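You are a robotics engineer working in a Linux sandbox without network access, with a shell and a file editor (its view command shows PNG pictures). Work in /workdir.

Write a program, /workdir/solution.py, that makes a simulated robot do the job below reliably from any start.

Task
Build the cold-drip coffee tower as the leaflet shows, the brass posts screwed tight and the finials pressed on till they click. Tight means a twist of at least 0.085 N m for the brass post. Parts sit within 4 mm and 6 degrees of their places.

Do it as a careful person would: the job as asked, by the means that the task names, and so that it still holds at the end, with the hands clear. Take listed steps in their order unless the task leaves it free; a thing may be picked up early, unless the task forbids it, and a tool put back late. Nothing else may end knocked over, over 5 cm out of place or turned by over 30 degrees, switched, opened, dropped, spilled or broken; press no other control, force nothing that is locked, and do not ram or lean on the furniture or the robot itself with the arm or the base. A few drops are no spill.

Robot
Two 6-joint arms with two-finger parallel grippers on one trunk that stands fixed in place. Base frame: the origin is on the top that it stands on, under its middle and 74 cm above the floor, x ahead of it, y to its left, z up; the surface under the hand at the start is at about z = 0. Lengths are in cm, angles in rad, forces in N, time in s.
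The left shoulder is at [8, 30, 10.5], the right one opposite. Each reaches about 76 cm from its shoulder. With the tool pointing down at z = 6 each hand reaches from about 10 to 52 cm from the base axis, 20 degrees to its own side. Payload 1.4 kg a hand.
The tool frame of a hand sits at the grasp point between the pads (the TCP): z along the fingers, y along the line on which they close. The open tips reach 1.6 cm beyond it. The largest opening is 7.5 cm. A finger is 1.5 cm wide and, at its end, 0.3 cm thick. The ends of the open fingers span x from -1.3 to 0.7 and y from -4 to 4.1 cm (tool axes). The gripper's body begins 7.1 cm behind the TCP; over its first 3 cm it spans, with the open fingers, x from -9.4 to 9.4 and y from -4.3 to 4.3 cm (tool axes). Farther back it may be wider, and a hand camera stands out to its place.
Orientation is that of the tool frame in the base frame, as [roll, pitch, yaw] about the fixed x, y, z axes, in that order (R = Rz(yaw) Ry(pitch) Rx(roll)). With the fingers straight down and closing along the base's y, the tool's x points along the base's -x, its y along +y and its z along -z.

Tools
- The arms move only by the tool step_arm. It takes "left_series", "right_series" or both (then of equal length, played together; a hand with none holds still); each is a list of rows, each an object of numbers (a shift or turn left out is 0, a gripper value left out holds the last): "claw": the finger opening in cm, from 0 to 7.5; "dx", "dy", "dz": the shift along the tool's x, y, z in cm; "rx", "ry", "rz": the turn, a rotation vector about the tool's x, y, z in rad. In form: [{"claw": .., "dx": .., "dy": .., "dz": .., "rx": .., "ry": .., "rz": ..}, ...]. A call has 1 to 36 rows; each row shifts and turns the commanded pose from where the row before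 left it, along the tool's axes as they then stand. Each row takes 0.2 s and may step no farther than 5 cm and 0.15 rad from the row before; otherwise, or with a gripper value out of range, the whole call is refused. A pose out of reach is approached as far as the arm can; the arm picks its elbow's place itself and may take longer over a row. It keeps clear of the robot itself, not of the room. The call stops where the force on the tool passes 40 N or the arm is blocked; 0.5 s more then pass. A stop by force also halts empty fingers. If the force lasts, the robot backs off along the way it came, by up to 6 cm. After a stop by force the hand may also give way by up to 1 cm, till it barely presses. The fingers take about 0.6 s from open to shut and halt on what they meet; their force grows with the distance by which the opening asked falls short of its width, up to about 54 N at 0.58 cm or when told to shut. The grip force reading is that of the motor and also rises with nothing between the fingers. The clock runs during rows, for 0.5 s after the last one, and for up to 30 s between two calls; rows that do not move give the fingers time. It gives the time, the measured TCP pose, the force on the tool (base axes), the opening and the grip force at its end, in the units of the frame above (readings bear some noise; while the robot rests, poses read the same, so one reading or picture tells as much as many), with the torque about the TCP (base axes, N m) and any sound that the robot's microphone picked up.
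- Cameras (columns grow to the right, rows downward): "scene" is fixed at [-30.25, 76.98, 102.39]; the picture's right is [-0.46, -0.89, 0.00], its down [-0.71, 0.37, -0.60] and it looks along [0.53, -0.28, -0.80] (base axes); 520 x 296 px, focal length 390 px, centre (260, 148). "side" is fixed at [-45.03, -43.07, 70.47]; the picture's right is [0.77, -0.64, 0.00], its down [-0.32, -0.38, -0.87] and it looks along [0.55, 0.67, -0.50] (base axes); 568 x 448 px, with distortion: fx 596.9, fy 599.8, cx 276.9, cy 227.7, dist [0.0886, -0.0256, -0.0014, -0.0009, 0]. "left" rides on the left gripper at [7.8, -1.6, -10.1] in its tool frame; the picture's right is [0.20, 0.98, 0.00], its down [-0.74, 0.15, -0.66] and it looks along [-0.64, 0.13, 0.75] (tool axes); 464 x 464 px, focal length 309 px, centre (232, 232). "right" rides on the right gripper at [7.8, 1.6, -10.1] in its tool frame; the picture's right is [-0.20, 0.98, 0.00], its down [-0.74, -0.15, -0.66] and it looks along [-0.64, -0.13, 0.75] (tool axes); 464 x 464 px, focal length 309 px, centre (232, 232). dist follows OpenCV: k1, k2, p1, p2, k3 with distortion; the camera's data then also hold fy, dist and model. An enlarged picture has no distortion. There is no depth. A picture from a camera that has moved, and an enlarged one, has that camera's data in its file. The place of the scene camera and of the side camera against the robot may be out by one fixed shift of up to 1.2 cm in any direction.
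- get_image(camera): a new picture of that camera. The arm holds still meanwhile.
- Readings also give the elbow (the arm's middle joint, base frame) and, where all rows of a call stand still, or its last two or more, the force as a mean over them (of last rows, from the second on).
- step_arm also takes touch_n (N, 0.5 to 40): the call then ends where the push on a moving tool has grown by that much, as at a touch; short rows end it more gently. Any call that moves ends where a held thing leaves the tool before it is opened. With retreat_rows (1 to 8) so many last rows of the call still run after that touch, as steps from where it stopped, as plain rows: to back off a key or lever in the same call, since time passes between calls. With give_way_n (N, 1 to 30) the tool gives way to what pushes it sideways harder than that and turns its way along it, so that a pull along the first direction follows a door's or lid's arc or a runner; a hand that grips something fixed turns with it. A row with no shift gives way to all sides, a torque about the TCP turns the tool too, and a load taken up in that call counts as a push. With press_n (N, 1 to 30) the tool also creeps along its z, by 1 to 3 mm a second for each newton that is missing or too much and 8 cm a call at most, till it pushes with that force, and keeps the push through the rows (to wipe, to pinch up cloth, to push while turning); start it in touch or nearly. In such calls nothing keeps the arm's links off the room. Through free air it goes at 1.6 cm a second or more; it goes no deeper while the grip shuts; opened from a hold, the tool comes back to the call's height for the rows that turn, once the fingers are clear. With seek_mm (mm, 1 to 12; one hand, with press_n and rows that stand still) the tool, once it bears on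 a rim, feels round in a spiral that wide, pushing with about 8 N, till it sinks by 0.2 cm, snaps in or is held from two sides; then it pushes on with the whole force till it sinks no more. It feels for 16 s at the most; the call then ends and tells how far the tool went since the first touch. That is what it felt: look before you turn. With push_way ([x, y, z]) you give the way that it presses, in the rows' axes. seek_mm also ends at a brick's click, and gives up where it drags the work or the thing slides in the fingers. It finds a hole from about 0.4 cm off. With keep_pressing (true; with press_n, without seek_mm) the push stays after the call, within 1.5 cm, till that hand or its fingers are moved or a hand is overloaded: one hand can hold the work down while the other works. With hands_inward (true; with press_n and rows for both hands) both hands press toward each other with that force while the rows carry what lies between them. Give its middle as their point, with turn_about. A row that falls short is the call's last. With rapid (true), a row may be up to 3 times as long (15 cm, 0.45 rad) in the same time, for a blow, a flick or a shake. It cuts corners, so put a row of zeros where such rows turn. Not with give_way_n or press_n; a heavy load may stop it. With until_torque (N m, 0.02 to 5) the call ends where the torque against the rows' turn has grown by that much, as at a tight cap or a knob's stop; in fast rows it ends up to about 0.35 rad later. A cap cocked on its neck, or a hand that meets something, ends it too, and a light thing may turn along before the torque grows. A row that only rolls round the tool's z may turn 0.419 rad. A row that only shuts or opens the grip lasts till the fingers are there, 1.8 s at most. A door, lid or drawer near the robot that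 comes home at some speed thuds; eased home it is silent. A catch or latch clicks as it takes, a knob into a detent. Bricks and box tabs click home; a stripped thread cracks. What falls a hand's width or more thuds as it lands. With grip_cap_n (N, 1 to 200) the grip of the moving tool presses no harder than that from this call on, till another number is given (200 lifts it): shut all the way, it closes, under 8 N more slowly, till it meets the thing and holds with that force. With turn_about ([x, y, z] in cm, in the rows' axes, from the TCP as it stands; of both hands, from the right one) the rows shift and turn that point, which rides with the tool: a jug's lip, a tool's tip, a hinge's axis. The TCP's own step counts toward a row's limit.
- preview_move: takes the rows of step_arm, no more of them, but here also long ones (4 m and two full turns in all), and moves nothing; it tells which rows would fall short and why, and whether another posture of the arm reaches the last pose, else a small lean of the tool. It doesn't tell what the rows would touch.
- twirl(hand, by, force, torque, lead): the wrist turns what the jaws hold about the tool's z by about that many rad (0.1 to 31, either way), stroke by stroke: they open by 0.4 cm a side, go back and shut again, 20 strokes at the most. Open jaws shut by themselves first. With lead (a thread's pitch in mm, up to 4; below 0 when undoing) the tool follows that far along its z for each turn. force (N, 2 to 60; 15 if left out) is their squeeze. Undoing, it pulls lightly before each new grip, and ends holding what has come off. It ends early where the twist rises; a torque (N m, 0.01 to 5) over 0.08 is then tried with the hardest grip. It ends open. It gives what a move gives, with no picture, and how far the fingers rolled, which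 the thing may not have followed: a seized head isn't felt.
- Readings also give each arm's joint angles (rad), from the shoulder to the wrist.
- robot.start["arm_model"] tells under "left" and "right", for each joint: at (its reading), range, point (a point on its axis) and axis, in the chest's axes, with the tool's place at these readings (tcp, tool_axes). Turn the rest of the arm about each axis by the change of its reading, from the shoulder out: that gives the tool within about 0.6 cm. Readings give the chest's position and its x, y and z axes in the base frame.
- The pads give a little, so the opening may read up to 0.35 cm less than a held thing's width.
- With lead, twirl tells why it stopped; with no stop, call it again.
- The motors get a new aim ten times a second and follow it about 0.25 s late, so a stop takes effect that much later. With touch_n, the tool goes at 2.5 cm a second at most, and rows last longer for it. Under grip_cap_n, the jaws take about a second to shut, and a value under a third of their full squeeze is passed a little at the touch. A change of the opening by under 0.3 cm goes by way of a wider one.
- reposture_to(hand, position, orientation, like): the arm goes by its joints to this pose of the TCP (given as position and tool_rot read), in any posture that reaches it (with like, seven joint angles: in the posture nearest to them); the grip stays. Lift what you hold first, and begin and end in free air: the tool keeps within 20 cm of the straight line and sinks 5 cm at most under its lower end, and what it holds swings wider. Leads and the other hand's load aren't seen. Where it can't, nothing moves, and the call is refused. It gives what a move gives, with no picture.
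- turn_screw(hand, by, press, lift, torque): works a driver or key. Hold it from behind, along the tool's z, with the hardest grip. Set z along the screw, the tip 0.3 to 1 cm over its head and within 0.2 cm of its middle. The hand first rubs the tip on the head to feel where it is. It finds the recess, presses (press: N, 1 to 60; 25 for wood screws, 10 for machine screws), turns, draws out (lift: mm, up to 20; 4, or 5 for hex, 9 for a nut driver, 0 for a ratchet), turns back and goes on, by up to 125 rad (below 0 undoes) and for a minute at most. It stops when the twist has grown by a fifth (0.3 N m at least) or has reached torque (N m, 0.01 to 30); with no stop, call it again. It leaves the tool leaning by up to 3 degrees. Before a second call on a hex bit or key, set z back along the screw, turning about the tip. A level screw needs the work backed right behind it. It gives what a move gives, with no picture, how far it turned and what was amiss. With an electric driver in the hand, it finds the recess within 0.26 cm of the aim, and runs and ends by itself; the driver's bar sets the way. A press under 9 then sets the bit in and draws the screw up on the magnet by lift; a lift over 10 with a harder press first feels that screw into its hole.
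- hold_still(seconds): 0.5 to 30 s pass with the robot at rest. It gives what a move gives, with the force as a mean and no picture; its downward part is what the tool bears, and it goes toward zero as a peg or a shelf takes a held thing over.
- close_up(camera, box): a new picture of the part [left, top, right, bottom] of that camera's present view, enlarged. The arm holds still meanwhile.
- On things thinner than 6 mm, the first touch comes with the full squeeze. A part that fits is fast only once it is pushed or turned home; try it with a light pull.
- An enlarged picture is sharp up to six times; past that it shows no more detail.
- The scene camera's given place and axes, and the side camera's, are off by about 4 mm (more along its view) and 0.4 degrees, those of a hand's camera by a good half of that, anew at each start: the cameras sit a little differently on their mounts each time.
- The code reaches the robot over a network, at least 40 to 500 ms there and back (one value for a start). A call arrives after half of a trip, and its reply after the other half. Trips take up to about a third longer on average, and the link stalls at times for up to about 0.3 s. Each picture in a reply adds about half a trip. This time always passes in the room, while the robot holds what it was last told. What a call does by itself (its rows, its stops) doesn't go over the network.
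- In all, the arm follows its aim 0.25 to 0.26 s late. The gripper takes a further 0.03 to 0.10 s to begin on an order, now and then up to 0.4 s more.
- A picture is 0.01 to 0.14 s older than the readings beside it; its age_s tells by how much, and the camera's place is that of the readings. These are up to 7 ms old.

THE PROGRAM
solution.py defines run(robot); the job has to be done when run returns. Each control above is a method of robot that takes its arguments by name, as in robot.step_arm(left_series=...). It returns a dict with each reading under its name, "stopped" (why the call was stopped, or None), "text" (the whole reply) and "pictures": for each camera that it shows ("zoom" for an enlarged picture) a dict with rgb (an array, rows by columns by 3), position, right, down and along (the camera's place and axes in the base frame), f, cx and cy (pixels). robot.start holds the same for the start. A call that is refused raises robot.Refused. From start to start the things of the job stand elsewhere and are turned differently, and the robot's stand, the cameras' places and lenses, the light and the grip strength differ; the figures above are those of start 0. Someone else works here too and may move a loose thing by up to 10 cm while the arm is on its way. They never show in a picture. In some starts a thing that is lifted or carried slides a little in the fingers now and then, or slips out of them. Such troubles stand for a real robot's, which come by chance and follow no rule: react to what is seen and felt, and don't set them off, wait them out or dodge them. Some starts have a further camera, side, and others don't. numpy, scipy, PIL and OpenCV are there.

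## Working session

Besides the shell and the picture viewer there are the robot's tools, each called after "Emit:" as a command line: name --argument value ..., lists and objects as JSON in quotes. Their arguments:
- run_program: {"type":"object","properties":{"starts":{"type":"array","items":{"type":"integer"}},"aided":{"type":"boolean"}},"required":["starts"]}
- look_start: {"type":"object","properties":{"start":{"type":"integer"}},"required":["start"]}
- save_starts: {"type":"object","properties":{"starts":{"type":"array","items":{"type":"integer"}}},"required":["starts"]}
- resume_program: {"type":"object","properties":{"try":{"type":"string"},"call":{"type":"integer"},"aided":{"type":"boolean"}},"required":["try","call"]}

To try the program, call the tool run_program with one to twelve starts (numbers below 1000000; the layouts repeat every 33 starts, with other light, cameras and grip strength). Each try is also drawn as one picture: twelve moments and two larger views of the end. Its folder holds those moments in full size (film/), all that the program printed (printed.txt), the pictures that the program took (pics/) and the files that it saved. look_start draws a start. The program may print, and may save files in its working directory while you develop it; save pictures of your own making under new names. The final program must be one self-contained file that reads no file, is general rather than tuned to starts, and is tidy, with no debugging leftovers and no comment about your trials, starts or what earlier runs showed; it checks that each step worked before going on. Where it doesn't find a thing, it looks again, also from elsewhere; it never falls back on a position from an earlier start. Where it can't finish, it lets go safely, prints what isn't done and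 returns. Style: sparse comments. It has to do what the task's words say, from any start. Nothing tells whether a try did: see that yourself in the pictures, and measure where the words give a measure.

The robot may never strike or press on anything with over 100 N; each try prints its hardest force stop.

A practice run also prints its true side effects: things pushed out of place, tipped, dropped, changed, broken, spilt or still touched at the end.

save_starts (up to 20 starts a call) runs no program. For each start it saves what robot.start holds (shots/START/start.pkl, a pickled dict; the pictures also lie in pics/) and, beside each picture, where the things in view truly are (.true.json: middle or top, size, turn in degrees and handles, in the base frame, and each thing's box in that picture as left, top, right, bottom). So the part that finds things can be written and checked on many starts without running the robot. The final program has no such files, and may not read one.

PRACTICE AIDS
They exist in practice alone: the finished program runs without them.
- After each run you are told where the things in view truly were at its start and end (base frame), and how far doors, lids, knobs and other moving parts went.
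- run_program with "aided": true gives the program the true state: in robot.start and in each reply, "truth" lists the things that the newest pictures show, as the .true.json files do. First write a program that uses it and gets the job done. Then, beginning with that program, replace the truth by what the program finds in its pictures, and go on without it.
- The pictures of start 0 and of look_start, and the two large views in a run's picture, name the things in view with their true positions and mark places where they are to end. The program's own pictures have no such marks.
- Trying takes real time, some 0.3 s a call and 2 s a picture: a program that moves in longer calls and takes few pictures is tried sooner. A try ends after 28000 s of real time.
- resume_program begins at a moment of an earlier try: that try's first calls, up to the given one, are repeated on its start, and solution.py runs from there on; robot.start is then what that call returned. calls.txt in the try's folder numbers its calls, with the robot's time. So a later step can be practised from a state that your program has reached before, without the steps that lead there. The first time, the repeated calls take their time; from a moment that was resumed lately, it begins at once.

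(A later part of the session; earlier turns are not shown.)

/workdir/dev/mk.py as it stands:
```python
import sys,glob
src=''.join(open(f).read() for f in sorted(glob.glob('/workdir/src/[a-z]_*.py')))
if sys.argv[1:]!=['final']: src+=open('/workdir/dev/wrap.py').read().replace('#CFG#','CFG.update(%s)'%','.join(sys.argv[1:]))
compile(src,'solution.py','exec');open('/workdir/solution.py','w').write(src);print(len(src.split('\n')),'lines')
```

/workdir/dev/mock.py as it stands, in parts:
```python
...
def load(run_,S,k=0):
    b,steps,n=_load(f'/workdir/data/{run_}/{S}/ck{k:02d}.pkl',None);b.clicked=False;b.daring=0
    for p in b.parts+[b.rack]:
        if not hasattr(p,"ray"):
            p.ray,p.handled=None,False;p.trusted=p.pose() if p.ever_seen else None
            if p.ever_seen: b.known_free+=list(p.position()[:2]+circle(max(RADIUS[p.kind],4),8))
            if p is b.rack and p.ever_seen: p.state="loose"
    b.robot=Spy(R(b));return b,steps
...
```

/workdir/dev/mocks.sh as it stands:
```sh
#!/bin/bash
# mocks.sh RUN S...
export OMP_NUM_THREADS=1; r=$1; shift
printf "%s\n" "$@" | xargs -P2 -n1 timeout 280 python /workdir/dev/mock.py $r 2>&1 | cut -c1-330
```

```bash
cd /workdir; cat src/c_arm.py src/g_grip.py; cat dev/wrap.py
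```

```text
# ---------------------------------------------------------------- the robot

FRICTION = np.array([1.5, 2.2, 2.7, 8.8, 8.0, 8.7]) * 1e-3
STIFFNESS = np.array([300, 300, 450, 15, 17, 9]) * 100.0
BACKLASH = np.array([2.5e-3, 0, 0, 0, 0, 0])
SLOP = spread(0.045, 0.045, 0.13, 0.13)
# joint offsets, shift and tilt of the foot, and the bend of four joints under the hand's weight
ARM_MEAN = np.r_[np.zeros(10), -0.014, 2.4e-4, 0, 3e-4, 3e-4]
ARM_SIGMA = np.r_[0.012, 0.012, 0.02, 0.055, 0.035, 0.035, 2, 2, 2, 0.003, 0.005, 1e-4, 1e-4, 3e-4, 4e-4]


def levers(frames):
    return np.r_[-UP, np.cross(apply(frames[6], (-4.4, 0, -9)), -UP)] @ joint_twists(frames)


def pushing(q, frames, point, force):
    """The angles to ask for so that the soft joints, standing at q, push that point straight down with that force."""
    return q - force * np.r_[UP, np.cross(point, UP)] @ joint_twists(frames) / STIFFNESS


class Arm:
    """An arm: its readings, its command and the errors that lie between the readings and its true pose."""

    def __init__(self, est, side, reply):
        self.est, self.side, self.foot = est, side, foot_of(side)
        self.block, self.slop = est.grow(ARM_SIGMA), est.grow(SLOP)
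        self.q, self.play, self.load = joints_for(side, hand_pose((40, 29.7 * SIDES[side], 13), 0, 0)), 0.0, None
        self.refused = []  # postures at which the robot would not go on, for fear of meeting itself
        home = links(side, self.q)[6]
        est.measure((adjoint(at(-home[:3, 3])) @ self.jacobian())[:3], home[:3, 3] - self.position(), [0.2] * 3)
        self.read(reply)
        self.lose_command()

    def read(self, reply):
        side, s = self.side, SIDES[self.side]
        self.reading = frame(Rotation.from_euler('xyz', reply[side + '_tool_rot']).as_matrix(), reply[side + '_position'])
        a = reply[side + '_joint angles']
        q = np.array([-s * a[0], a[1], a[3] - np.pi / 2, a[4], s * (a[5] - np.pi / 2), -s * a[6]])
        other = joints_for(side, self.reading)
        if other is not None and norm(other - q) < 0.02:
            q = (q + other) / 2
        moved = norm(q - self.q)
        if moved > 1e-3:
            keep = 0.65 * np.exp(-moved / 0.5)
            self.est.fade(self.slop, keep, SLOP * np.sqrt(1 - keep ** 2))
        self.play = np.clip(self.play + (q - self.q)[0] / BACKLASH[0], -1, 1)
        self.q, self.width, self.force = q, reply[side + '_width'], np.array(reply[side + '_contact_force'])

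    def errors(self, frames):
        """The true frame of the foot, and how far the joints stand from their readings."""
        x = self.est.x[self.block] + ARM_MEAN
        return at(x[6:9]) @ about(self.foot, (x[9], x[10], 0)), x[:6] + np.r_[0, x[11:], 0] * levers(frames)

    def frames(self):
        stand, offsets = self.errors(links(self.side, self.q))
        return [stand @ M for M in links(self.side, self.q + offsets - BACKLASH * self.play)]

    def slop_frame(self):
        x = self.est.x[self.slop]
        return frame(rot(x[3:]), x[:3])

    def pose(self):
        return self.frames()[6] @ self.slop_frame()

    def position(self):
        return self.pose()[:3, 3]

    def jacobian(self):
        frames, J = self.frames(), np.zeros((6, len(self.est.x)))
        twists = joint_twists(frames)
        J[:, self.block] = np.c_[twists, adjoint(at(self.foot))[:, :5], (twists * levers(frames))[:, 1:5]]
        J[:, self.slop] = adjoint(frames[6])
        return J

    def aim(self, M):
        """The readings at which the tool truly lies at M, or None."""
        stand, offsets = self.errors(links(self.side, self.q))
        q = joints_for(self.side, inverse(stand) @ M @ inverse(self.slop_frame()))
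        return None if q is None else q - self.errors(links(self.side, q))[1]

    def rows(self, path):
        """The rows that lead through these joint angles, with each joint led by its friction and backlash."""
        rows, way, play, last = [], np.zeros(6), self.play, self.q - BACKLASH * self.play
        for q in path:
            way = np.clip(way + (q - last) / 2e-3, -1, 1)
            play = np.clip(play + 2 * (q - last)[0] / BACKLASH[0], -1, 1)
            M, last = links(self.side, q + FRICTION * way + BACKLASH * play)[6], q
            D = inverse(self.command) @ M
            pieces = int(max(norm(D[:3, 3]) / 4.9, norm(rotvec(D[:3, :3])) / 0.147)) + 1
            for A, B in itertools.pairwise(between(self.command, M, u) for u in np.linspace(0, 1, pieces + 1)):
                D = inverse(A) @ B
                rows.append(dict(zip(('dx', 'dy', 'dz', 'rx', 'ry', 'rz'), map(float, np.r_[D[:3, 3], rotvec(D[:3, :3])]))))
            self.command = frame(rot(rotvec(M[:3, :3])), M[:3, 3])
        self.expected = links(self.side, last + BACKLASH * play)[6]
        return rows

    def lose_command(self):
        """After a stop the command lies near the reading."""
        self.command, self.free_moves = self.reading, 0

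    def learn_command(self):
        """A free move that ends off its aim tells where the command really lies."""
        self.free_moves = 1 if norm((self.reading - self.expected)[:3, 3]) > 1 else self.free_moves + 1
        self.command = between(self.command, self.reading @ inverse(self.expected) @ self.command, max(0.8 / self.free_moves, 0.2))

    def blocks(self):
        return arm_blocks(self.side, self.frames(), self.width)


def camera_pose(data):
    u, _, v = np.linalg.svd(np.array([data['right'], data['down'], data['along']]).T)
    return frame(u @ v, data['position'])


def stitched(tiles):
    """One picture from enlarged parts of the same view."""
    scale = [tiles[0]['f'] / tile['f'] for tile in tiles]
    corners = np.array([k * np.array([-t['cx'], -t['cy'], t['rgb'].shape[1] - t['cx'], t['rgb'].shape[0] - t['cy']])
                        for k, t in zip(scale, tiles)])
    low = corners[:, :2].min(0)
    size = tuple(int(n) for n in corners[:, 2:].max(0) - low)
    rgb, known = np.zeros((size[1], size[0], 3), np.uint8), np.zeros(size[::-1], bool)
    for k, tile, corner in zip(scale, tiles, corners):
        A = np.c_[np.eye(2) * k, corner[:2] - low + (k - 1) / 2]
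        covered = cv2.warpAffine(np.ones(tile['rgb'].shape[:2], np.uint8), A, size, flags=cv2.INTER_NEAREST) > 0
        rgb[covered] = cv2.warpAffine(np.ascontiguousarray(tile['rgb']), A, size, borderMode=cv2.BORDER_REPLICATE)[covered]
        known |= covered
    return dict(tiles[0], rgb=rgb, cx=-low[0], cy=-low[1], known=known)


# ---------------------------------------------------------------- grips and places

# the height of the fingertips over the part's bottom, and its width between them
GRIPS = {
    'brass': (6.4, 1.7), 'black': (6.4, 1.7), 'valve': (7.55, 0.98), 'finial': (0.45, 1.8), 'filter': (2.85, 1.08),
    'collar': (0.8, 5.6), 'spreader': (0.8, 4.8), 'lid': (0.8, 5.8), 'beaker': (6.2, 5.6), 'narrow': (3.7, 4.8),
    'wide': (4.3, 5.8), 'deck': (0.15, 5.2),
}
# heights over the seat: where the part enters something, where it is let go, where it is free; and how far the fingers open
SEATS = {
    'brass': ([0.82], 0, 6.7, 1.6), 'beaker': ([1.15], 0, 14.0, 0.9), 'collar': ([0.7], 0, 7.3, 0.9),
    'deck': ([2.6], 0, 4.6, 2.0), 'narrow': ([1.55], 0, 5.0, 1.6), 'filter': ([4.8], 0.8, 6.6, 0.6),
    'spreader': ([0.7], 0, 2.8, 1.4), 'black': ([1.6], 0, 6.0, 1.4), 'finial': ([1.2], 0.2, 3.3, 1.4),
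    'wide': ([1.62], 0, 5.0, 1.4), 'valve': ([1.7], 0, 7.9, 1.4), 'lid': ([3.2, 0.7], 0, 4.8, 1.4),
}
# how far from its bottom a lying part is held
WAISTS = {'brass': 6.2, 'black': 6.2, 'valve': 8.25, 'finial': 1.2, 'filter': 3.15, 'beaker': 4.6, 'narrow': 4.2, 'wide': 4.5}
TIPS = [(-0.6, 0, 1.6), (0.7, 0, 1.6)]
LEANS = np.array([-32, -24, -16, -8, 0, 4, 10, 16, 22, 28, 34, 40, 45, 50, 56]) * DEG
HEADINGS = np.arange(0, 360, 6) * DEG
HOVER, THREAD, TOUCH, LAG, TIGHT = 0.45, 0.33, 8, 0.4, 2.5
# where a part is tried, one after the other: ahead of its seat, to the left of it, and turned
SHIFTS = np.array([(0, 0, 0), (0, 0, 0), (0.15, 0, 0.025), (-0.15, 0, -0.025), (0.08, 0.14, -0.025), (0.08, -0.14, 0.025),
                   (0.3, 0, 0), (-0.3, 0, 0)])


def grip_of(kind, lean, side=0):
    """The tool's pose in the frame of the part. A deck is held by its rim and its middle hole, on either side."""
    M = hand_pose((0, 0, 0), 0, lean)
    return at((-apply(M, PINCH)[0], 4.5 * side, GRIPS[kind][0] - apply(M, TIPS)[:, 2].min())) @ M


def grips_of(kind):
    if kind == 'deck':
        return [(lean, grip_of(kind, lean, side)) for lean in LEANS[LEANS >= 0] for side in (1, -1)]
    return [(lean, grip_of(kind, lean)) for lean in LEANS]


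def lying_grips(kind):
    """The grips on a part that lies with its top ahead of the hand or behind it."""
    grips = []
    for lean, tilt in itertools.product(np.array([-44, -34, -20, 0, 20, 32, 42, 50]) * DEG, (LYING[kind], -LYING[kind])):
        rest, M = frame(ry(tilt), UP * lift_of(kind, abs(tilt))), hand_pose((0, 0, 0), 0, lean)
        x, _, z = apply(rest, UP * WAISTS[kind])
        if kind != 'filter' or -85 * DEG < lean + tilt < 125 * DEG:  # else the fingers meet its disc
            grips.append((lean, inverse(rest) @ at((x - apply(M, PINCH)[0], 0, max(0.4 * z, z - 1.2) - apply(M, TIPS)[:, 2].min())) @ M))
    return grips


def levelled(grip):
    return frame(rz(-heading_of(grip))) @ grip


class Place:
    """Where a part rests, given in a parent's frame, and the way up from there. A lying part's top points to yaw."""

    def __init__(self, kind, parent, offset, way=None, tilt=0.0, yaw=None):
        self.kind, self.parent, self.offset, self.tilt, self.yaw = kind, parent, np.array(offset, float), tilt, yaw
        self.entries, self.floor, self.top, gap = self.way = way or SEATS[kind]
        self.opening, self.plumb, self.lift = min(GRIPS[kind][1] + gap, OPEN), self.entries[0] + HOVER + 0.1, lift_of(kind, tilt)

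    def point(self):
        M = self.parent.pose() if self.parent else np.eye(4)
        mouth = apply(M, self.offset + UP * (0 if self.tilt else self.entries[-1]))
        return np.r_[mouth[:2], max(apply(M, self.offset)[2], self.lift)]

    def headings(self, grip, wanted):
        return wanted if self.yaw is None else np.array([self.yaw + np.pi * (levelled(grip)[0, 2] < 0)])

    def holding(self, point, heading, grip):
        """The pose of the tool that holds the part at that point."""
        grip = levelled(grip)
        return frame(rz(heading) @ ry(np.copysign(self.tilt, grip[0, 2])), point) @ grip

    def heights(self):
        stages = np.linspace(self.floor, self.plumb, int(self.plumb / 2) + 2), np.linspace(self.plumb, self.top, int(self.top / 2) + 2)
        return np.r_[stages[0], stages[1][1:]]


def open_way(kind, z, depth):
    """The way up from a place that is not on the tower."""
    return [depth], 0, max(CRUISE + ROOMY - z, HEIGHT[kind] - GRIPS[kind][0] + ROOMY), 2.4


def place_of(part):
    M = part.pose()
    if lies(M):
        return Place(part.kind, part, (0, 0, 0), open_way(part.kind, 0, 0.3), tilt_of(M), np.arctan2(M[1, 2], M[0, 2]))
    depth = 1.7 if RADIUS[part.kind] < 1 and M[2, 3] > 0.5 else 0.3
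    return Place(part.kind, part, (0, 0, 0), part.way or open_way(part.kind, M[2, 3], depth))


class Station:
    """One way for a hand to hold a part at a place and to rise from it."""

    def __init__(self, space, place, heading, grip, point=None, whim=0.0):
        self.space, self.arm, self.place, self.grip, self.heights = space, space.arm, place, grip, place.heights()
        self.heading, self.point = place.headings(grip, [heading])[0], place.point() if point is None else point
        point, M = self.point, place.holding(self.point, self.heading, grip)
        self.way, self.cost = space.column(M, point, self.heights, place.plumb), np.inf
        if self.way:
            self.poses, self.top = [pose for pose, _ in self.way], self.way[-1][1]
            q = self.way[0][1]
            self.leeway = min(leeway(q) for height, (_, q) in zip(self.heights, self.way) if height <= place.plumb)
            self.flaws = (self.leeway < 0.08) + 2 * sum(any(travel(q, bad) < 0.25 for _, q in self.way) for bad in self.arm.refused)
            self.cost = (5 * max(0.2 - self.leeway, 0) + 0.25 * (q[4] ** 2 + q[5] ** 2) + (norm((point - self.arm.foot)[:2]) / 50) ** 2
                         + norm(rotvec(M[:3, :3].T @ self.poses[-1][:3, :3])) + TIGHT * self.flaws + whim)
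            if place.kind == 'finial' and place.way is SEATS['finial']:
                self.cost += 20 * max(0.06 - slack(pushing(q, space.frames(q), point, 18)), 0)

    def rooms(self):
        rooms = []
        for height, (_, q) in zip(self.heights, self.way or []):
            load = (self.place.kind, inverse(self.grip)) if height > self.place.plumb + 0.5 else None
            rooms.append(self.space.clearance(q, self.place.opening, load))
            if rooms[-1] < -0.1:
                break
        return np.array(rooms or [-1])

    def price(self):
        """The cost, with that of passing close to things."""
        least, short = self.rooms.min(), np.maximum(1.4 - self.rooms, 0) ** 2
        return self.cost + 2 * short.mean() + 2 * short.max() + TIGHT * (least < 0.3) if least > 0.05 else np.inf

    def pose_at(self, height):
        k = np.interp(height, self.heights, range(len(self.heights)))
        return between(self.poses[int(k)], self.poses[int(np.ceil(k))], k % 1)

    def tight(self):
        return self.flaws > 0 or self.rooms.min() < 0.3


def stations(space, place, grip, headings, whim):
    """Those that are in reach, by their number among the headings."""
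    point, headings = place.point(), place.headings(grip, headings)
    facing = (np.abs(wrap(headings - bearing(space.side, point))) < 2.3) & (norm(point - space.arm.foot) < 80)
    found = {k: Station(space, place, headings[k], grip, point, whim()) for k in np.flatnonzero(facing)}
    return {k: station for k, station in found.items() if station.way}


def best_of(group, limit=np.inf):
    """The station with the least price, if that is under the limit."""
    best = None
    for station in sorted(group, key=lambda station: station.cost):
        if station.cost < limit and station.price < limit:
            best, limit = station, station.price
    return best


def best_pair(options):
    """Of (extra cost, stations to take at, stations to set down at) options, the cheapest two stations, or None."""
    best, least = None, np.inf
    options = [(extra + min(s.cost for s in starts), extra, starts, ends) for extra, starts, ends in options if starts and ends]
    for bound, extra, starts, ends in sorted(options, key=lambda option: option[0] + min(s.cost for s in option[3])):
        end = best_of(ends, least - bound)
        start = end and best_of(starts, least - extra - end.price)
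        if start:
            best, least = (start, end), extra + start.price + end.price
    return best


# ======== development wrapper ========
import pickle, sys, time, traceback, io, os, json
np.set_printoptions(precision=2, suppress=True, linewidth=200)
_G = globals()
CFG = dict(until=99, resume=None, views=True, calls=1000, pics=290, cpu=420); _T0 = [0]
#CFG#
_NAMES={'tall glass beaker':'beaker','beaker collar':'collar','narrow coffee glass':'narrow','stemmed steel filter':'filter','steel drip spreader':'spreader','wide water glass':'wide','wooden water lid':'lid','brass drip valve':'valve','round deck':'deck','black post':'black','brass post':'brass','brass finial':'finial'}
class _P(pickle.Pickler):
    def persistent_id(s, o):
        if isinstance(o, type) and _G.get(o.__name__) is o and o.__module__ == Bench.__module__: return o.__name__
        if isinstance(o, Spy): return '@robot'
class _U(pickle.Unpickler):
    robot = None
    def persistent_load(s, n): return s.robot if n == '@robot' else _G[n]
def _dump(o, f):
    with open(f, 'wb') as h: _P(h).dump(o)
def _load(f, robot=None):
    u = _U(open(f, 'rb')); u.robot = robot; return u.load()
_LOG = [None]
def log(*a):
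    if _LOG[0] is None: _LOG[0] = open('log.txt', 'w', buffering=1)
    _print(*a, file=_LOG[0])
_print = print
def print(*a):
    log('##', *a)
class Spy:
    def __init__(s, robot):
        s.r, s.start, s.Refused, s.n, s.t, s.truth, s.pics = robot, robot.start, robot.Refused, 0, 0, None, 0
    def __getattr__(s, name):
        def f(**kw):
            if s.n > CFG['calls'] or s.pics > CFG['pics'] or time.process_time() - _T0[0] > CFG['cpu']: raise KeyError('dev cap')
            r = getattr(s.r, name)(**kw); s.n += 1
            if 'time_s' in r: s.t = r['time_s']
            if name in ('get_image', 'close_up'): s.truth = r.get('truth'); s.pics += 1
            else:
                side = 'left' if 'left_series' in kw else 'right'
                extra = [l for l in r["text"].split("\n") if l and "joints allow" not in l and not l.startswith(('right_', 'left_', 'chest', 'time', 'truth'))]
                rows = kw.get(side + '_series', [])
                log(f'   {s.n} t{s.t:.0f} {name[:4]} {side[0]} n{len(rows)}', 'claw %.1f' % rows[0]['claw'] if rows and 'claw' in rows[0] else '', {k: v for k, v in kw.items() if 'series' not in k} or '',
                    r[side + '_position'], 'F', r[side + '_contact_force'], 'Tz', r[side + '_wrist_torque'][2], 'w', r[side + '_width'], r[side + '_finger_force'], r['stopped'] or '', ' | '.join(extra)[:300])
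            return r
        return f
def _draw(pic, lines, blocks=()):
    sc = 1.5 if pic.size.max() < 700 else 1
    im = cv2.resize(pic.rgb[:, :, ::-1], None, fx=sc, fy=sc, interpolation=cv2.INTER_CUBIC)
    im = np.ascontiguousarray(np.clip(255 * (np.clip(im, 0, 255) / 255.) ** 0.75, 0, 255).astype(np.uint8))
    for l in lines:
        for x, y in l.uv: cv2.circle(im, (int((x * sc - .5) * 16), int((y * sc - .5) * 16)), 9, (0, 255, 0) if l.quality > .42 else (0, 0, 255), -1, cv2.LINE_AA, 4)
        cv2.putText(im, '%s %.2f' % (l.part.kind[:5], l.quality), tuple(int(v) for v in np.clip(l.uv.max(0) * sc, 0, im.shape[1] - 70)), 0, 0.4, (255, 255, 0), 1)
    return im
def _true(b, part):
    c = [t for t in b.robot.truth or [] if _NAMES.get(t['name']) == part.kind]
    c = [(norm(np.array(t['centre']) - apply(part.pose(), UP * (HEIGHT[part.kind] if part.kind != 'base' else 0) / 2)), t) for t in c]
    return min(c, key=lambda a: a[0])[1] if c else None
Picture.__getstate__ = lambda s: {k: v for k, v in s.__dict__.items() if k not in ('rgb', 'smooth', 'levels', 'known')}
def _ps(s, d): s.__dict__.update(d); s.known = np.ones(s.size[::-1], bool)
Picture.__setstate__ = _ps
def _pc(s):
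    o = Picture.__new__(Picture); o.__dict__.update(s.__dict__); return o
Picture.__copy__ = _pc
_MOVES = []
_rows = Arm.rows
def rows(a, path):
    out = _rows(a, path); a.dbg = (a.q.copy(), np.array(path), joints_for(a.side, a.command)); return out
Arm.rows = rows
_play = Bench.play
def play(b, arm, path, *a, **k):
    out = _play(b, arm, path, *a, **k)
    _MOVES.append(dict(n=b.robot.n, side=arm.side, q0=arm.dbg[0], path=arm.dbg[1][-4:], cmd=arm.dbg[2], q=arm.q.copy(), F=arm.force, free=k.get('free', True), rest=k.get('rest', 0), stopped=out, load=arm.load and arm.load.kind, play=arm.play, expected=arm.expected, reading=arm.reading, moves=arm.free_moves)); arm.dbg = None
    return out
Bench.play = play
_study = Bench.study
def study(b, name, data):
    if CFG['views']:
        os.makedirs('looks', exist_ok=True)
        _dump((b, name, dict(data, rgb=None) if name in SIDES else data, b.robot.pics, b.robot.truth), 'looks/%04d.pkl' % b.robot.n)
    t0 = time.process_time(); out = _study(b, name, data)
    log(f'   {b.robot.n} look {name} f{data["f"]:.0f} cpu{time.process_time() - t0:.1f}', ' '.join('%s%s:%.2f/%d' % (p.kind[:5], p.state[0].upper(), l.quality, 100 * len(l.uv) / l.whole) for p, l in out.items()) or 'REJECTED', 'MISSING' if b.missing() else '', *[p.kind for p in b.missing()])
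    for p in out:
        if p.state == 'held' and (t := _true(b, p)): log('      held est-true', p.middle() - t['centre'], 'tilt est %.1f true' % (tilt_of(p.pose()) / DEG), t['tilt'], 'true', t['centre'])
    if CFG['views']:
        os.makedirs('views', exist_ok=True)
        cv2.imwrite('views/%04d.jpg' % b.robot.n, _draw(Picture(b.cameras[name], data), out.values()), [cv2.IMWRITE_JPEG_QUALITY, 80])
    return out
Bench.study = study
def _say(x):
    if isinstance(x, Station): return 'St(%s %s h%.0f lean%.0f cost%.1f at %s)' % (x.arm.side[0], x.place.kind, wrap(x.heading) / DEG, np.arctan2(levelled(x.grip)[0, 2], -x.grip[2, 2]) / DEG, x.price, x.point) + (' tilt%.0f' % (x.place.tilt / DEG) if x.place.tilt else '')
    if isinstance(x, Place): return 'Place(%s %s)' % (x.kind, x.point())
    if isinstance(x, Part): return 'Part(%s %s tilt %.1f)' % (x.kind, x.position(), tilt_of(x.pose()) / DEG)
    if isinstance(x, Arm): return x.side
    if isinstance(x, (float, np.floating)): return '%.2f' % x
    if isinstance(x, tuple) and isinstance(x[-1], np.ndarray): return _say(x[0]) + str(x[1][[0, -1]] / DEG)
    if isinstance(x, (list, tuple)) and x and isinstance(x[0], Station): return '[%s .. %s]' % (_say(x[0]), _say(x[-1]))
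    if isinstance(x, list) and x and isinstance(x[0], Place): return _say(x[0])
    if isinstance(x, (bool, int, str, type(None))) or isinstance(x, np.ndarray) and x.size < 4: return str(x)
    return ''
def _trace(cls, name, after=None):
    f = getattr(cls, name)
    def g(b, *a, **k):
        t0 = time.process_time()
        if after is not _off: log(f' > {name}', *map(_say, a))
        out = f(b, *a, **k)
        if after: log(f' < {name}', _say(out), after(b, *a), 'cpu%.1f' % (time.process_time() - t0))
        return out
    setattr(cls, name, g)
def _off(b, st, *a):
    p = st.arm.load
    return 'off %s h %.2f tilt %.1f' % (p.position() - st.place.point(), b.height_over(st), tilt_of(p.pose()) / DEG) if p else ''
for _n in ('take', 'set_down', 'tighten', 'put_aside', 'find_tower', 'peek', 'lose', 'press_home', 'carry'): _trace(Builder, _n)
for _n in ('line_up', 'lower', 'twist'): _trace(Builder, _n, _off)
for _n in ('plan', 'plan_strokes'): _trace(Builder, _n, lambda *a: '')
_trace(Builder, 'confirm', lambda b, arm, p, pl, *a: 'miss %s tilt %.1f' % (p.relative()[:3, 3] - pl.offset, tilt_of(p.relative()) / DEG))
_take = Builder.take
_DROP = dict(steps=set(), k=-1)
def take(b, station):
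    _take(b, station)
    if _DROP['k'] not in _DROP['steps'] or station.place.kind != LEAFLET[_DROP['k']]: return
    _DROP['steps'].discard(_DROP['k']); arm = station.arm; part = arm.load; rng = np.random.default_rng(b.robot.n)
    space, load = b.space(arm), (part.kind, part.relative())
    spots = [s for s in b.free_spots(5, [arm]) if s[0] > 17][:8] or b.free_spots(2, [arm])
    for _ in range(3000):
        tilt = rng.uniform(*{'finial': (70, 110), 'filter': (100, 140)}.get(part.kind, (50, 90))) * DEG
        N = at(spots[rng.integers(len(spots))] + UP * rng.uniform(4, 9), rng.uniform(0, 6.3)) @ frame(ry(tilt) @ rz(rng.uniform(0, 6.3))) @ at(-UP * HEIGHT[part.kind] / 2)
        q = space.aim(N @ inverse(load[1]))
        if q is not None and abs((N @ inverse(load[1]))[2, 1]) < 0.5 and space.clearance(q, 7.5, load) > 1.2:
            try: b.go(arm, q); break
            except Trouble: pass
    log('INJECT', part.kind, part.middle(), 'tilt %.0f' % (tilt_of(part.pose()) / DEG))
    b.claw(arm, min(arm.width + 2.5, 7.5)); b.call('hold_still', seconds=1.5)
    load, arm.load = arm.load, None
    way = b.space(arm, spare=0).column(arm.pose(), arm.position(), [3, 7], -1)
    if way: b.follow(arm, [p for p, _ in way])
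    b.claw(arm, 0); arm.load = load; b.check_load(arm)
Builder.take = take
def run(robot):
    if CFG.get('drops'):
        S = int(os.getcwd().split('start')[-1].split('_')[0]); rng = np.random.default_rng(S)
        kinds = rng.choice(CFG.get('kinds') or list(LYING), CFG['drops'], replace=False)
        _DROP['steps'] = {int(rng.choice([i for i, x in enumerate(LEAFLET) if x == k])) for k in kinds}
    spy = Spy(robot); steps = list(LEAFLET); b = None
    try:
        if CFG['resume']:
            S = int(os.getcwd().split('start')[-1].split('_')[0]); run_, k = CFG['resume'][S]
            b, steps, spy.n = _load('/workdir/runs/%03d_start%d/ck%02d.pkl' % (run_, S, k), spy)
        else:
            b = Builder(spy); b.survey(); b.find_studs()
            log('SURVEY', spy.n, 't', spy.t, 'pics', spy.pics, 'cpu %.0f' % time.process_time(), *[_say(p) for p in b.parts], 'yaw %.1f' % (yaw_of(b.base.pose()) / DEG))
        while True:
            k = len(LEAFLET) - len(steps)
            _dump((b, steps, spy.n), 'ck%02d.pkl' % k)
            if not steps or k >= CFG['until']: break
            log(f'STEP {k} {steps[0]} call {spy.n} t {spy.t} cpu {time.process_time():.0f}')
            _DROP['k'] = k; b.fit(b.seat_for(steps[0])); steps.pop(0)
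    except (Trouble, robot.Refused) as trouble:
        log(traceback.format_exc()); _print('Stopped:', trouble)
    except Exception:
        log(traceback.format_exc()); _print(traceback.format_exc()[-300:])
    try:
        if b and CFG['until'] > 20: b.leave()
    except Exception: log(traceback.format_exc())
    try:
        if b and spy.truth:
            T = {(t['name'], *t['centre']): t for c in b.cameras for t in robot.get_image(camera=c)['truth']}.values()
            o = np.round(b.base.position()[:2] * 2 - (0.0, 0)) / 2
            log('TRUE', o, *['%s %+.0f%+.0f z%.1f%s |' % (_NAMES[t['name']][:3], *(10 * (np.array(t['centre'][:2]) - o)), t['centre'][2], ' t%d' % t['tilt'] if t['tilt'] else '') for t in sorted(T, key=lambda t: t['centre'][2]) if t['name'] in _NAMES and norm(t['centre'][:2] - o) < 2])
    except Exception: log(traceback.format_exc())
    pickle.dump(_MOVES, open('moves.pkl', 'wb'))
    log('END', len(LEAFLET) - len(steps), 'calls', spy.n, 't', spy.t, 'cpu %.0f' % time.process_time())
    _print('steps', len(LEAFLET) - len(steps), 'calls', spy.n, 'pics', spy.pics, 'cpu %.0f' % time.process_time())
```

```bash
cd /workdir; export OMP_NUM_THREADS=1; sed -i 's/b.clicked=False;b.daring=0/b.clicked=False;b.daring=0\n    for a in b.arms.values(): a.refused=[]/' dev/mock.py; python dev/mk.py calls=1200 pics=380 cpu=700; time dev/mocks.sh 026 25 26; sed -n 278,298p src/f_bench.py
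```

```text
2468 lines
25 left [] calls 698 t 978.2 cpu 44 takes 21 []
26 left [] calls 716 t 1034.8 cpu 53 takes 21 []
        before, sure = (est.x.copy(), est.P.copy()), self.sure_of(picture.camera)
        lines = track(est, [(picture, part) for part in known if coarseness[part] < 0.3], known, blocks)
        plain, rejected = [line for line in lines if len(line.uv) > 0.7 * line.whole], False
        if not sure and sum(line.quality > 0.6 for line in lines) < max(2, 0.5 * len(plain)):
            est.x, est.P = before
            rejected = len(known) > 2
        for part in self.parts:
            part.matched = not rejected and any(line.part is part and line.quality >= 0.42 for line in lines)
        if rejected:
            return {}
        for line in lines:
            if line.quality > 0.55 and line.part.ray is not None and norm(unit(line.ray) - line.part.ray) > 0.2:
                self.trust(line.part)
            elif line.part.matched and line.part.ray is None:
                line.part.trusted = line.part.pose()
        for line in plain:
            if line.part.state == 'loose' and coarseness[line.part] < 0.2:
                line.part.doubts = 0 if line.part.matched else line.part.doubts + 1
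        if any(part.matched for part in self.in_rack):
            for part in self.in_rack:
                part.doubts = 0
real	0m57.394s
user	1m37.335s
sys	0m0.144s
```

```bash
cd /workdir; cat src/e_plan.py; cat dev/keep.sh dev/sum.sh dev/ctx.sh; df -h /workdir | tail -1; ls runs | tail -3
```

```text
# ---------------------------------------------------------------- keeping clear

def surface(kind):
    rings = []
    for x, y, z0, z1, r0, r1, bore, _ in SHAPES[kind]:
        wall = [(r0 + (r1 - r0) * u, z0 + (z1 - z0) * u) for u in np.linspace(0, 1, int(z1 - z0 + 1.9))]
        top = [(r, z1) for r in np.arange(bore, r1 - 0.2, 1.3)]
        rings += [np.c_[[x, y] + circle(r, n), np.full(n, z)] for r, z in wall + top for n in [int(6 * r + 5)]]
    return np.vstack(rings)


def hull_of(kind):
    return Block([(*p, z) for s in SHAPES[kind] for z in s[2:4] for p in s[:2] + circle(s[4] * 1.02, 16)])


SURFACE, HULL = {kind: surface(kind) for kind in SHAPES}, {kind: hull_of(kind) for kind in SHAPES}
PLATES = np.array([(x, y * s, 0.5) for x in range(2, 10) for y in range(20, 41) for s in (1, -1)], float)
MAST_BALLS = np.array([(*p, z, 0.9) for r, z in ((4.7, 1), (4.7, 2.5), (4.7, 4), (3.6, 6), (2.6, 8)) for p in circle(r, 22)]
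                      + [(*p, 3.0) for p in np.linspace((1, 0, 8), (-16, 0, 55), 40)] + [(*p, 2.5) for p in MAST[2].samples])
PROBES = np.array([(0, 0, 8), (9, 0, -11), (-9, 0, -7), (0, 7, 0), (0, -7, 0)], float)
FOLDED = np.array([0, -0.15, -0.85, 1.25, 0, 0])
PARKS = [np.array([swing, *fold, 0, 0]) for swing in np.arange(-105, 106, 15) * DEG
         for fold in (FOLDED[1:4], (-0.2, -0.2, 1.4), (-0.3, 0.15, 1.4), (-0.6, 0.2, 1.3))]
ROOMY, FAR, CRUISE = 1.8, 5.0, 7.4


def robot_points(blocks):
    return np.vstack([apply(M, block.samples) for block, M in blocks])


class Space:
    """What one arm has to keep clear of: the things, the table, the rest of the robot and the fence."""

    def __init__(self, arm, things, robot, fence, spare, daring):
        self.arm, self.side, self.spare = arm, arm.side, spare
        self.fence, self.girth = fence - (0, 0, daring), 5 - 0.25 * daring
        self.points = np.vstack([things, robot, MAST_BALLS[:, :3]])
        self.radii = np.r_[np.zeros(len(things)), np.full(len(robot), 2.0), MAST_BALLS[:, 3]]
        self.squares = (self.points ** 2).sum(1)
        self.stand, self.offsets = arm.errors(links(arm.side, arm.q))
        self.to_arm = inverse(self.stand)

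    def frames(self, q):
        return [self.stand @ M for M in links(self.side, q + self.offsets)]

    def aim(self, M):
        q = joints_for(self.side, self.to_arm @ M)
        return None if q is None or leeway(q - self.offsets) < self.spare else q - self.offsets

    def body(self, q):
        """Points on the moving pieces of the arm."""
        pieces = arm_blocks(self.side, self.frames(q), OPEN)
        return robot_points(pieces[:-4] + pieces[-3:])

    def rooms(self, q, width, load=None, ground=0.0):
        """How far the arm and its load, a (kind, pose in the tool's frame), are from things, fence and ground."""
        frames = self.frames(q)
        pieces = arm_blocks(self.side, frames, width)
        hand = pieces[:-4] + ([(HULL[load[0]], frames[6] @ load[1])] if load else [])
        pieces, least = hand + pieces[-3:], FAR
        corners = [apply(M, block.corners) for block, M in pieces]
        beyond = (np.vstack(corners)[:, :2] @ self.fence[:, :2].T + self.fence[:, 2]).max()
        own = np.vstack([self.arm.foot - np.outer(range(-2, 10, 2), UP), apply(frames[1], np.outer(range(4, 28, 3), UP))])
        centres = np.array([M[:3, :3] @ block.centre + M[:3, 3] for block, M in pieces])
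        squares = self.squares - 2 * centres @ self.points.T + (centres ** 2).sum(1)[:, None]
        for k, (block, M) in enumerate(pieces):
            near = np.flatnonzero(squares[k] < (block.radius + least + 3) ** 2)
            if len(near):
                least = min(least, (block.distance((self.points[near] - M[:3, 3]) @ M[:3, :3]) - self.radii[near]).min())
            if k < len(hand):
                least = min(least, block.distance((own - M[:3, 3]) @ M[:3, :3]).min() - self.girth)
        return np.array([least, 6.5 - beyond, np.vstack(corners[:-3] + corners[-1:])[:, 2].min() - ground])

    def clearance(self, *posture):
        return self.rooms(*posture).min()

    def column(self, M, pivot, heights, plumb):
        """Tool poses and joint angles straight up from M. Above plumb the tool may lean about pivot to stay in reach."""
        way, lean = [], 0.0
        for height in heights:
            while (q := self.aim(pose := raised(about(pivot, -lean * M[:3, 1]) @ M, height))) is None:
                lean += 3 * DEG
                if height <= plumb or lean > 40 * DEG:
                    return None
            way.append((pose, q))
        return way

    def route(self, goal, width, load=None, ground=0.0):
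        """A clear path from where the arm stands, as a list of joint angles, or None."""
        def probes(q):
            return apply(links(self.side, q)[6], PROBES)

        def gap(a, b):
            return norm(a - b, axis=-1).max(-1)

        def spare(q):
            if leeway(q) < min(leeway(start) - 0.02, 0) or any(travel(q, bad) < berth for bad, berth in refused):
                return -1
            needed = np.full(3, ROOMY)
            for rooms, p in ends:
                away = gap(probes(q), p)
                needed = np.minimum(needed, np.maximum(rooms + 0.15 * away, np.minimum(rooms + (0.6 * away, 0, 0), 0.4)) - 0.3)
            return (self.rooms(q, width, load, ground) - needed).min()

        def free(a, b):
            length = sum(itertools.starmap(gap, itertools.pairwise(probes(q) for q in np.linspace(a, b, 5)))) + 1e-6
            if length > 8 and spare((a + b) / 2) < 0:
                return False
            u = 0.5 / length
            while u < 1:
                room = spare(a + u * (b - a))
                if room < 0:
                    return False
                u += (room + 0.9) / length
            return True

        def shortened(path):
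            for i, j in sorted(itertools.combinations(range(len(path)), 2), key=lambda pair: pair[0] - pair[1]):
                if j > i + 1 and free(path[i], path[j]):
                    return shortened(path[:i + 1] + path[j:])
            return path

        start = self.arm.q
        refused = [(bad, min(0.2, 0.8 * travel(start, bad), 0.8 * travel(goal, bad))) for bad in self.arm.refused]
        ends = [(self.rooms(q, width, load, ground), probes(q)) for q in (start, goal)]
        if ends[1][0][0] < 0:
            return None
        if free(start, goal):
            return [start, goal]
        rng, trees = np.random.default_rng(0), [[[start]], [[goal]]]
        for turn in range(700):
            tree, other = trees[turn % 2], trees[1 - turn % 2]
            stem = tree[rng.integers(len(tree))] if turn % 3 else [start + rng.random() * (goal - start)]
            q = self.near(stem[-1], rng, 3 + 14 * rng.random())
            if q is None or spare(q) < 0.2:
                continue
            stem = min(tree, key=lambda path: travel(path[-1], q))
            if free(stem[-1], q):
                tree.append(stem + [q])
                link = min(other, key=lambda path: travel(path[-1], q))
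                if free(q, link[-1]):
                    path = tree[-1] + link[::-1]
                    return shortened(path[::-1] if turn % 2 else path)
        return None

    def near(self, q, rng, distance):
        """A random pose near that of q, mostly higher up and nearer to the foot."""
        M = self.frames(q)[6]
        inward = unit((self.arm.foot - M[:3, 3]) * [1, 1, 0])
        shift = distance * (0.55 * rng.normal(size=3) + 0.6 * UP + 0.3 * inward)
        M = at(shift) @ about(M[:3, 3], UP * rng.normal() * distance * 0.025) @ M
        way = self.column(about(M[:3, 3], M[:3, 1] * rng.normal() * distance * 0.015) @ M, M[:3, 3], [0], -1)
        return way and way[0][1]


def leeway(q):
    """How far the joints are from their limits, from a stretched arm and from postures where two axes fall in line."""
    pitch = q[1] + q[2]
    wrist = 2 + UPPER_ARM * np.sin(q[1]) + FOREARM @ (np.cos(pitch), 0, np.sin(pitch)) + WRIST * np.cos(pitch + q[3])
    return min(slack(q), (wrist - 5.8) / 20, 1.41 - abs(q[4]), 0.7 * (q[2] + 1.23))


def travel(a, b):
    return norm((a - b) * [1.3, 1.3, 1, 0.7, 0.6, 0.5])


def paced(side, path, step, turn):
    """Joint angles, one for each row, at most step cm and turn rad apart and slower where a leg begins and ends.

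    Each leg of the path is given by its end or by all of its points."""
    rows, last = [], path[0]
    for leg in path[1:]:
        leg = np.vstack([last, leg]) if np.ndim(leg) == 2 else np.linspace(last, leg, 9)
        poses = [links(side, q)[6] for q in leg]
        steps = [max(norm(B[:3, 3] - A[:3, 3]) / step, norm(rotvec(A[:3, :3].T @ B[:3, :3])) / turn, 1e-6)
                 for A, B in itertools.pairwise(poses)]
        total = sum(steps)
        shares = np.r_[0.5, np.ones(int(total)), 0.5, 0.2] if total > 0.6 else np.ones(1)
        marks = np.cumsum(shares) / shares.sum() * total
        rows += list(np.array([np.interp(marks, np.r_[0, np.cumsum(steps)], angles) for angles in leg.T]).T)
        last = leg[-1]
    return rows
#!/bin/bash
# keep.sh NNN: copy what matters of a run to data/
for d in /workdir/runs/$1_start*; do s=${d##*start}; mkdir -p /workdir/data/$1/$s; cp -rl $d/{looks,pics,views,log.txt,moves.pkl} $d/ck*.pkl /workdir/data/$1/$s/ 2>/dev/null; done
#!/bin/bash
for d in /workdir/data/$1/*/; do echo "== $(basename $d) $(grep ^END $d/log.txt)"; awk '/^STEP/{st=$2} /^##/{k=st" "substr($0,4,100); sub(/; trying again/,"",k); c[k]++; if(c[k]==1) o[n++]=k} /leant on/{l++} /heard: /{if($0!~/snap/){match($0,/heard: [a-z, ]*/); h=h" ["st" "substr($0,RSTART+7,RLENGTH-7)"]"}} END{for(i=0;i<n&&i<7;i++) print "  ",c[o[i]]"x", o[i]; if(l||h) print "   leant",l+0,h}' $d/log.txt; done
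#!/bin/bash
# ctx.sh RUN/S pattern before after [nth]
f=/workdir/data/$1/log.txt; n=$(grep -n "$2" $f | sed -n "${5:-1}p" | cut -d: -f1); sed -n "$((n-$3)),$((n+$4))p" $f | sed -e 's/ Tz [-0-9.]* / /' -e 's/  */ /g' | cut -c1-${W:-190}
/dev/vda        252G  8.5G   73G  11% /
026_start31
026_start32
026_start43
```

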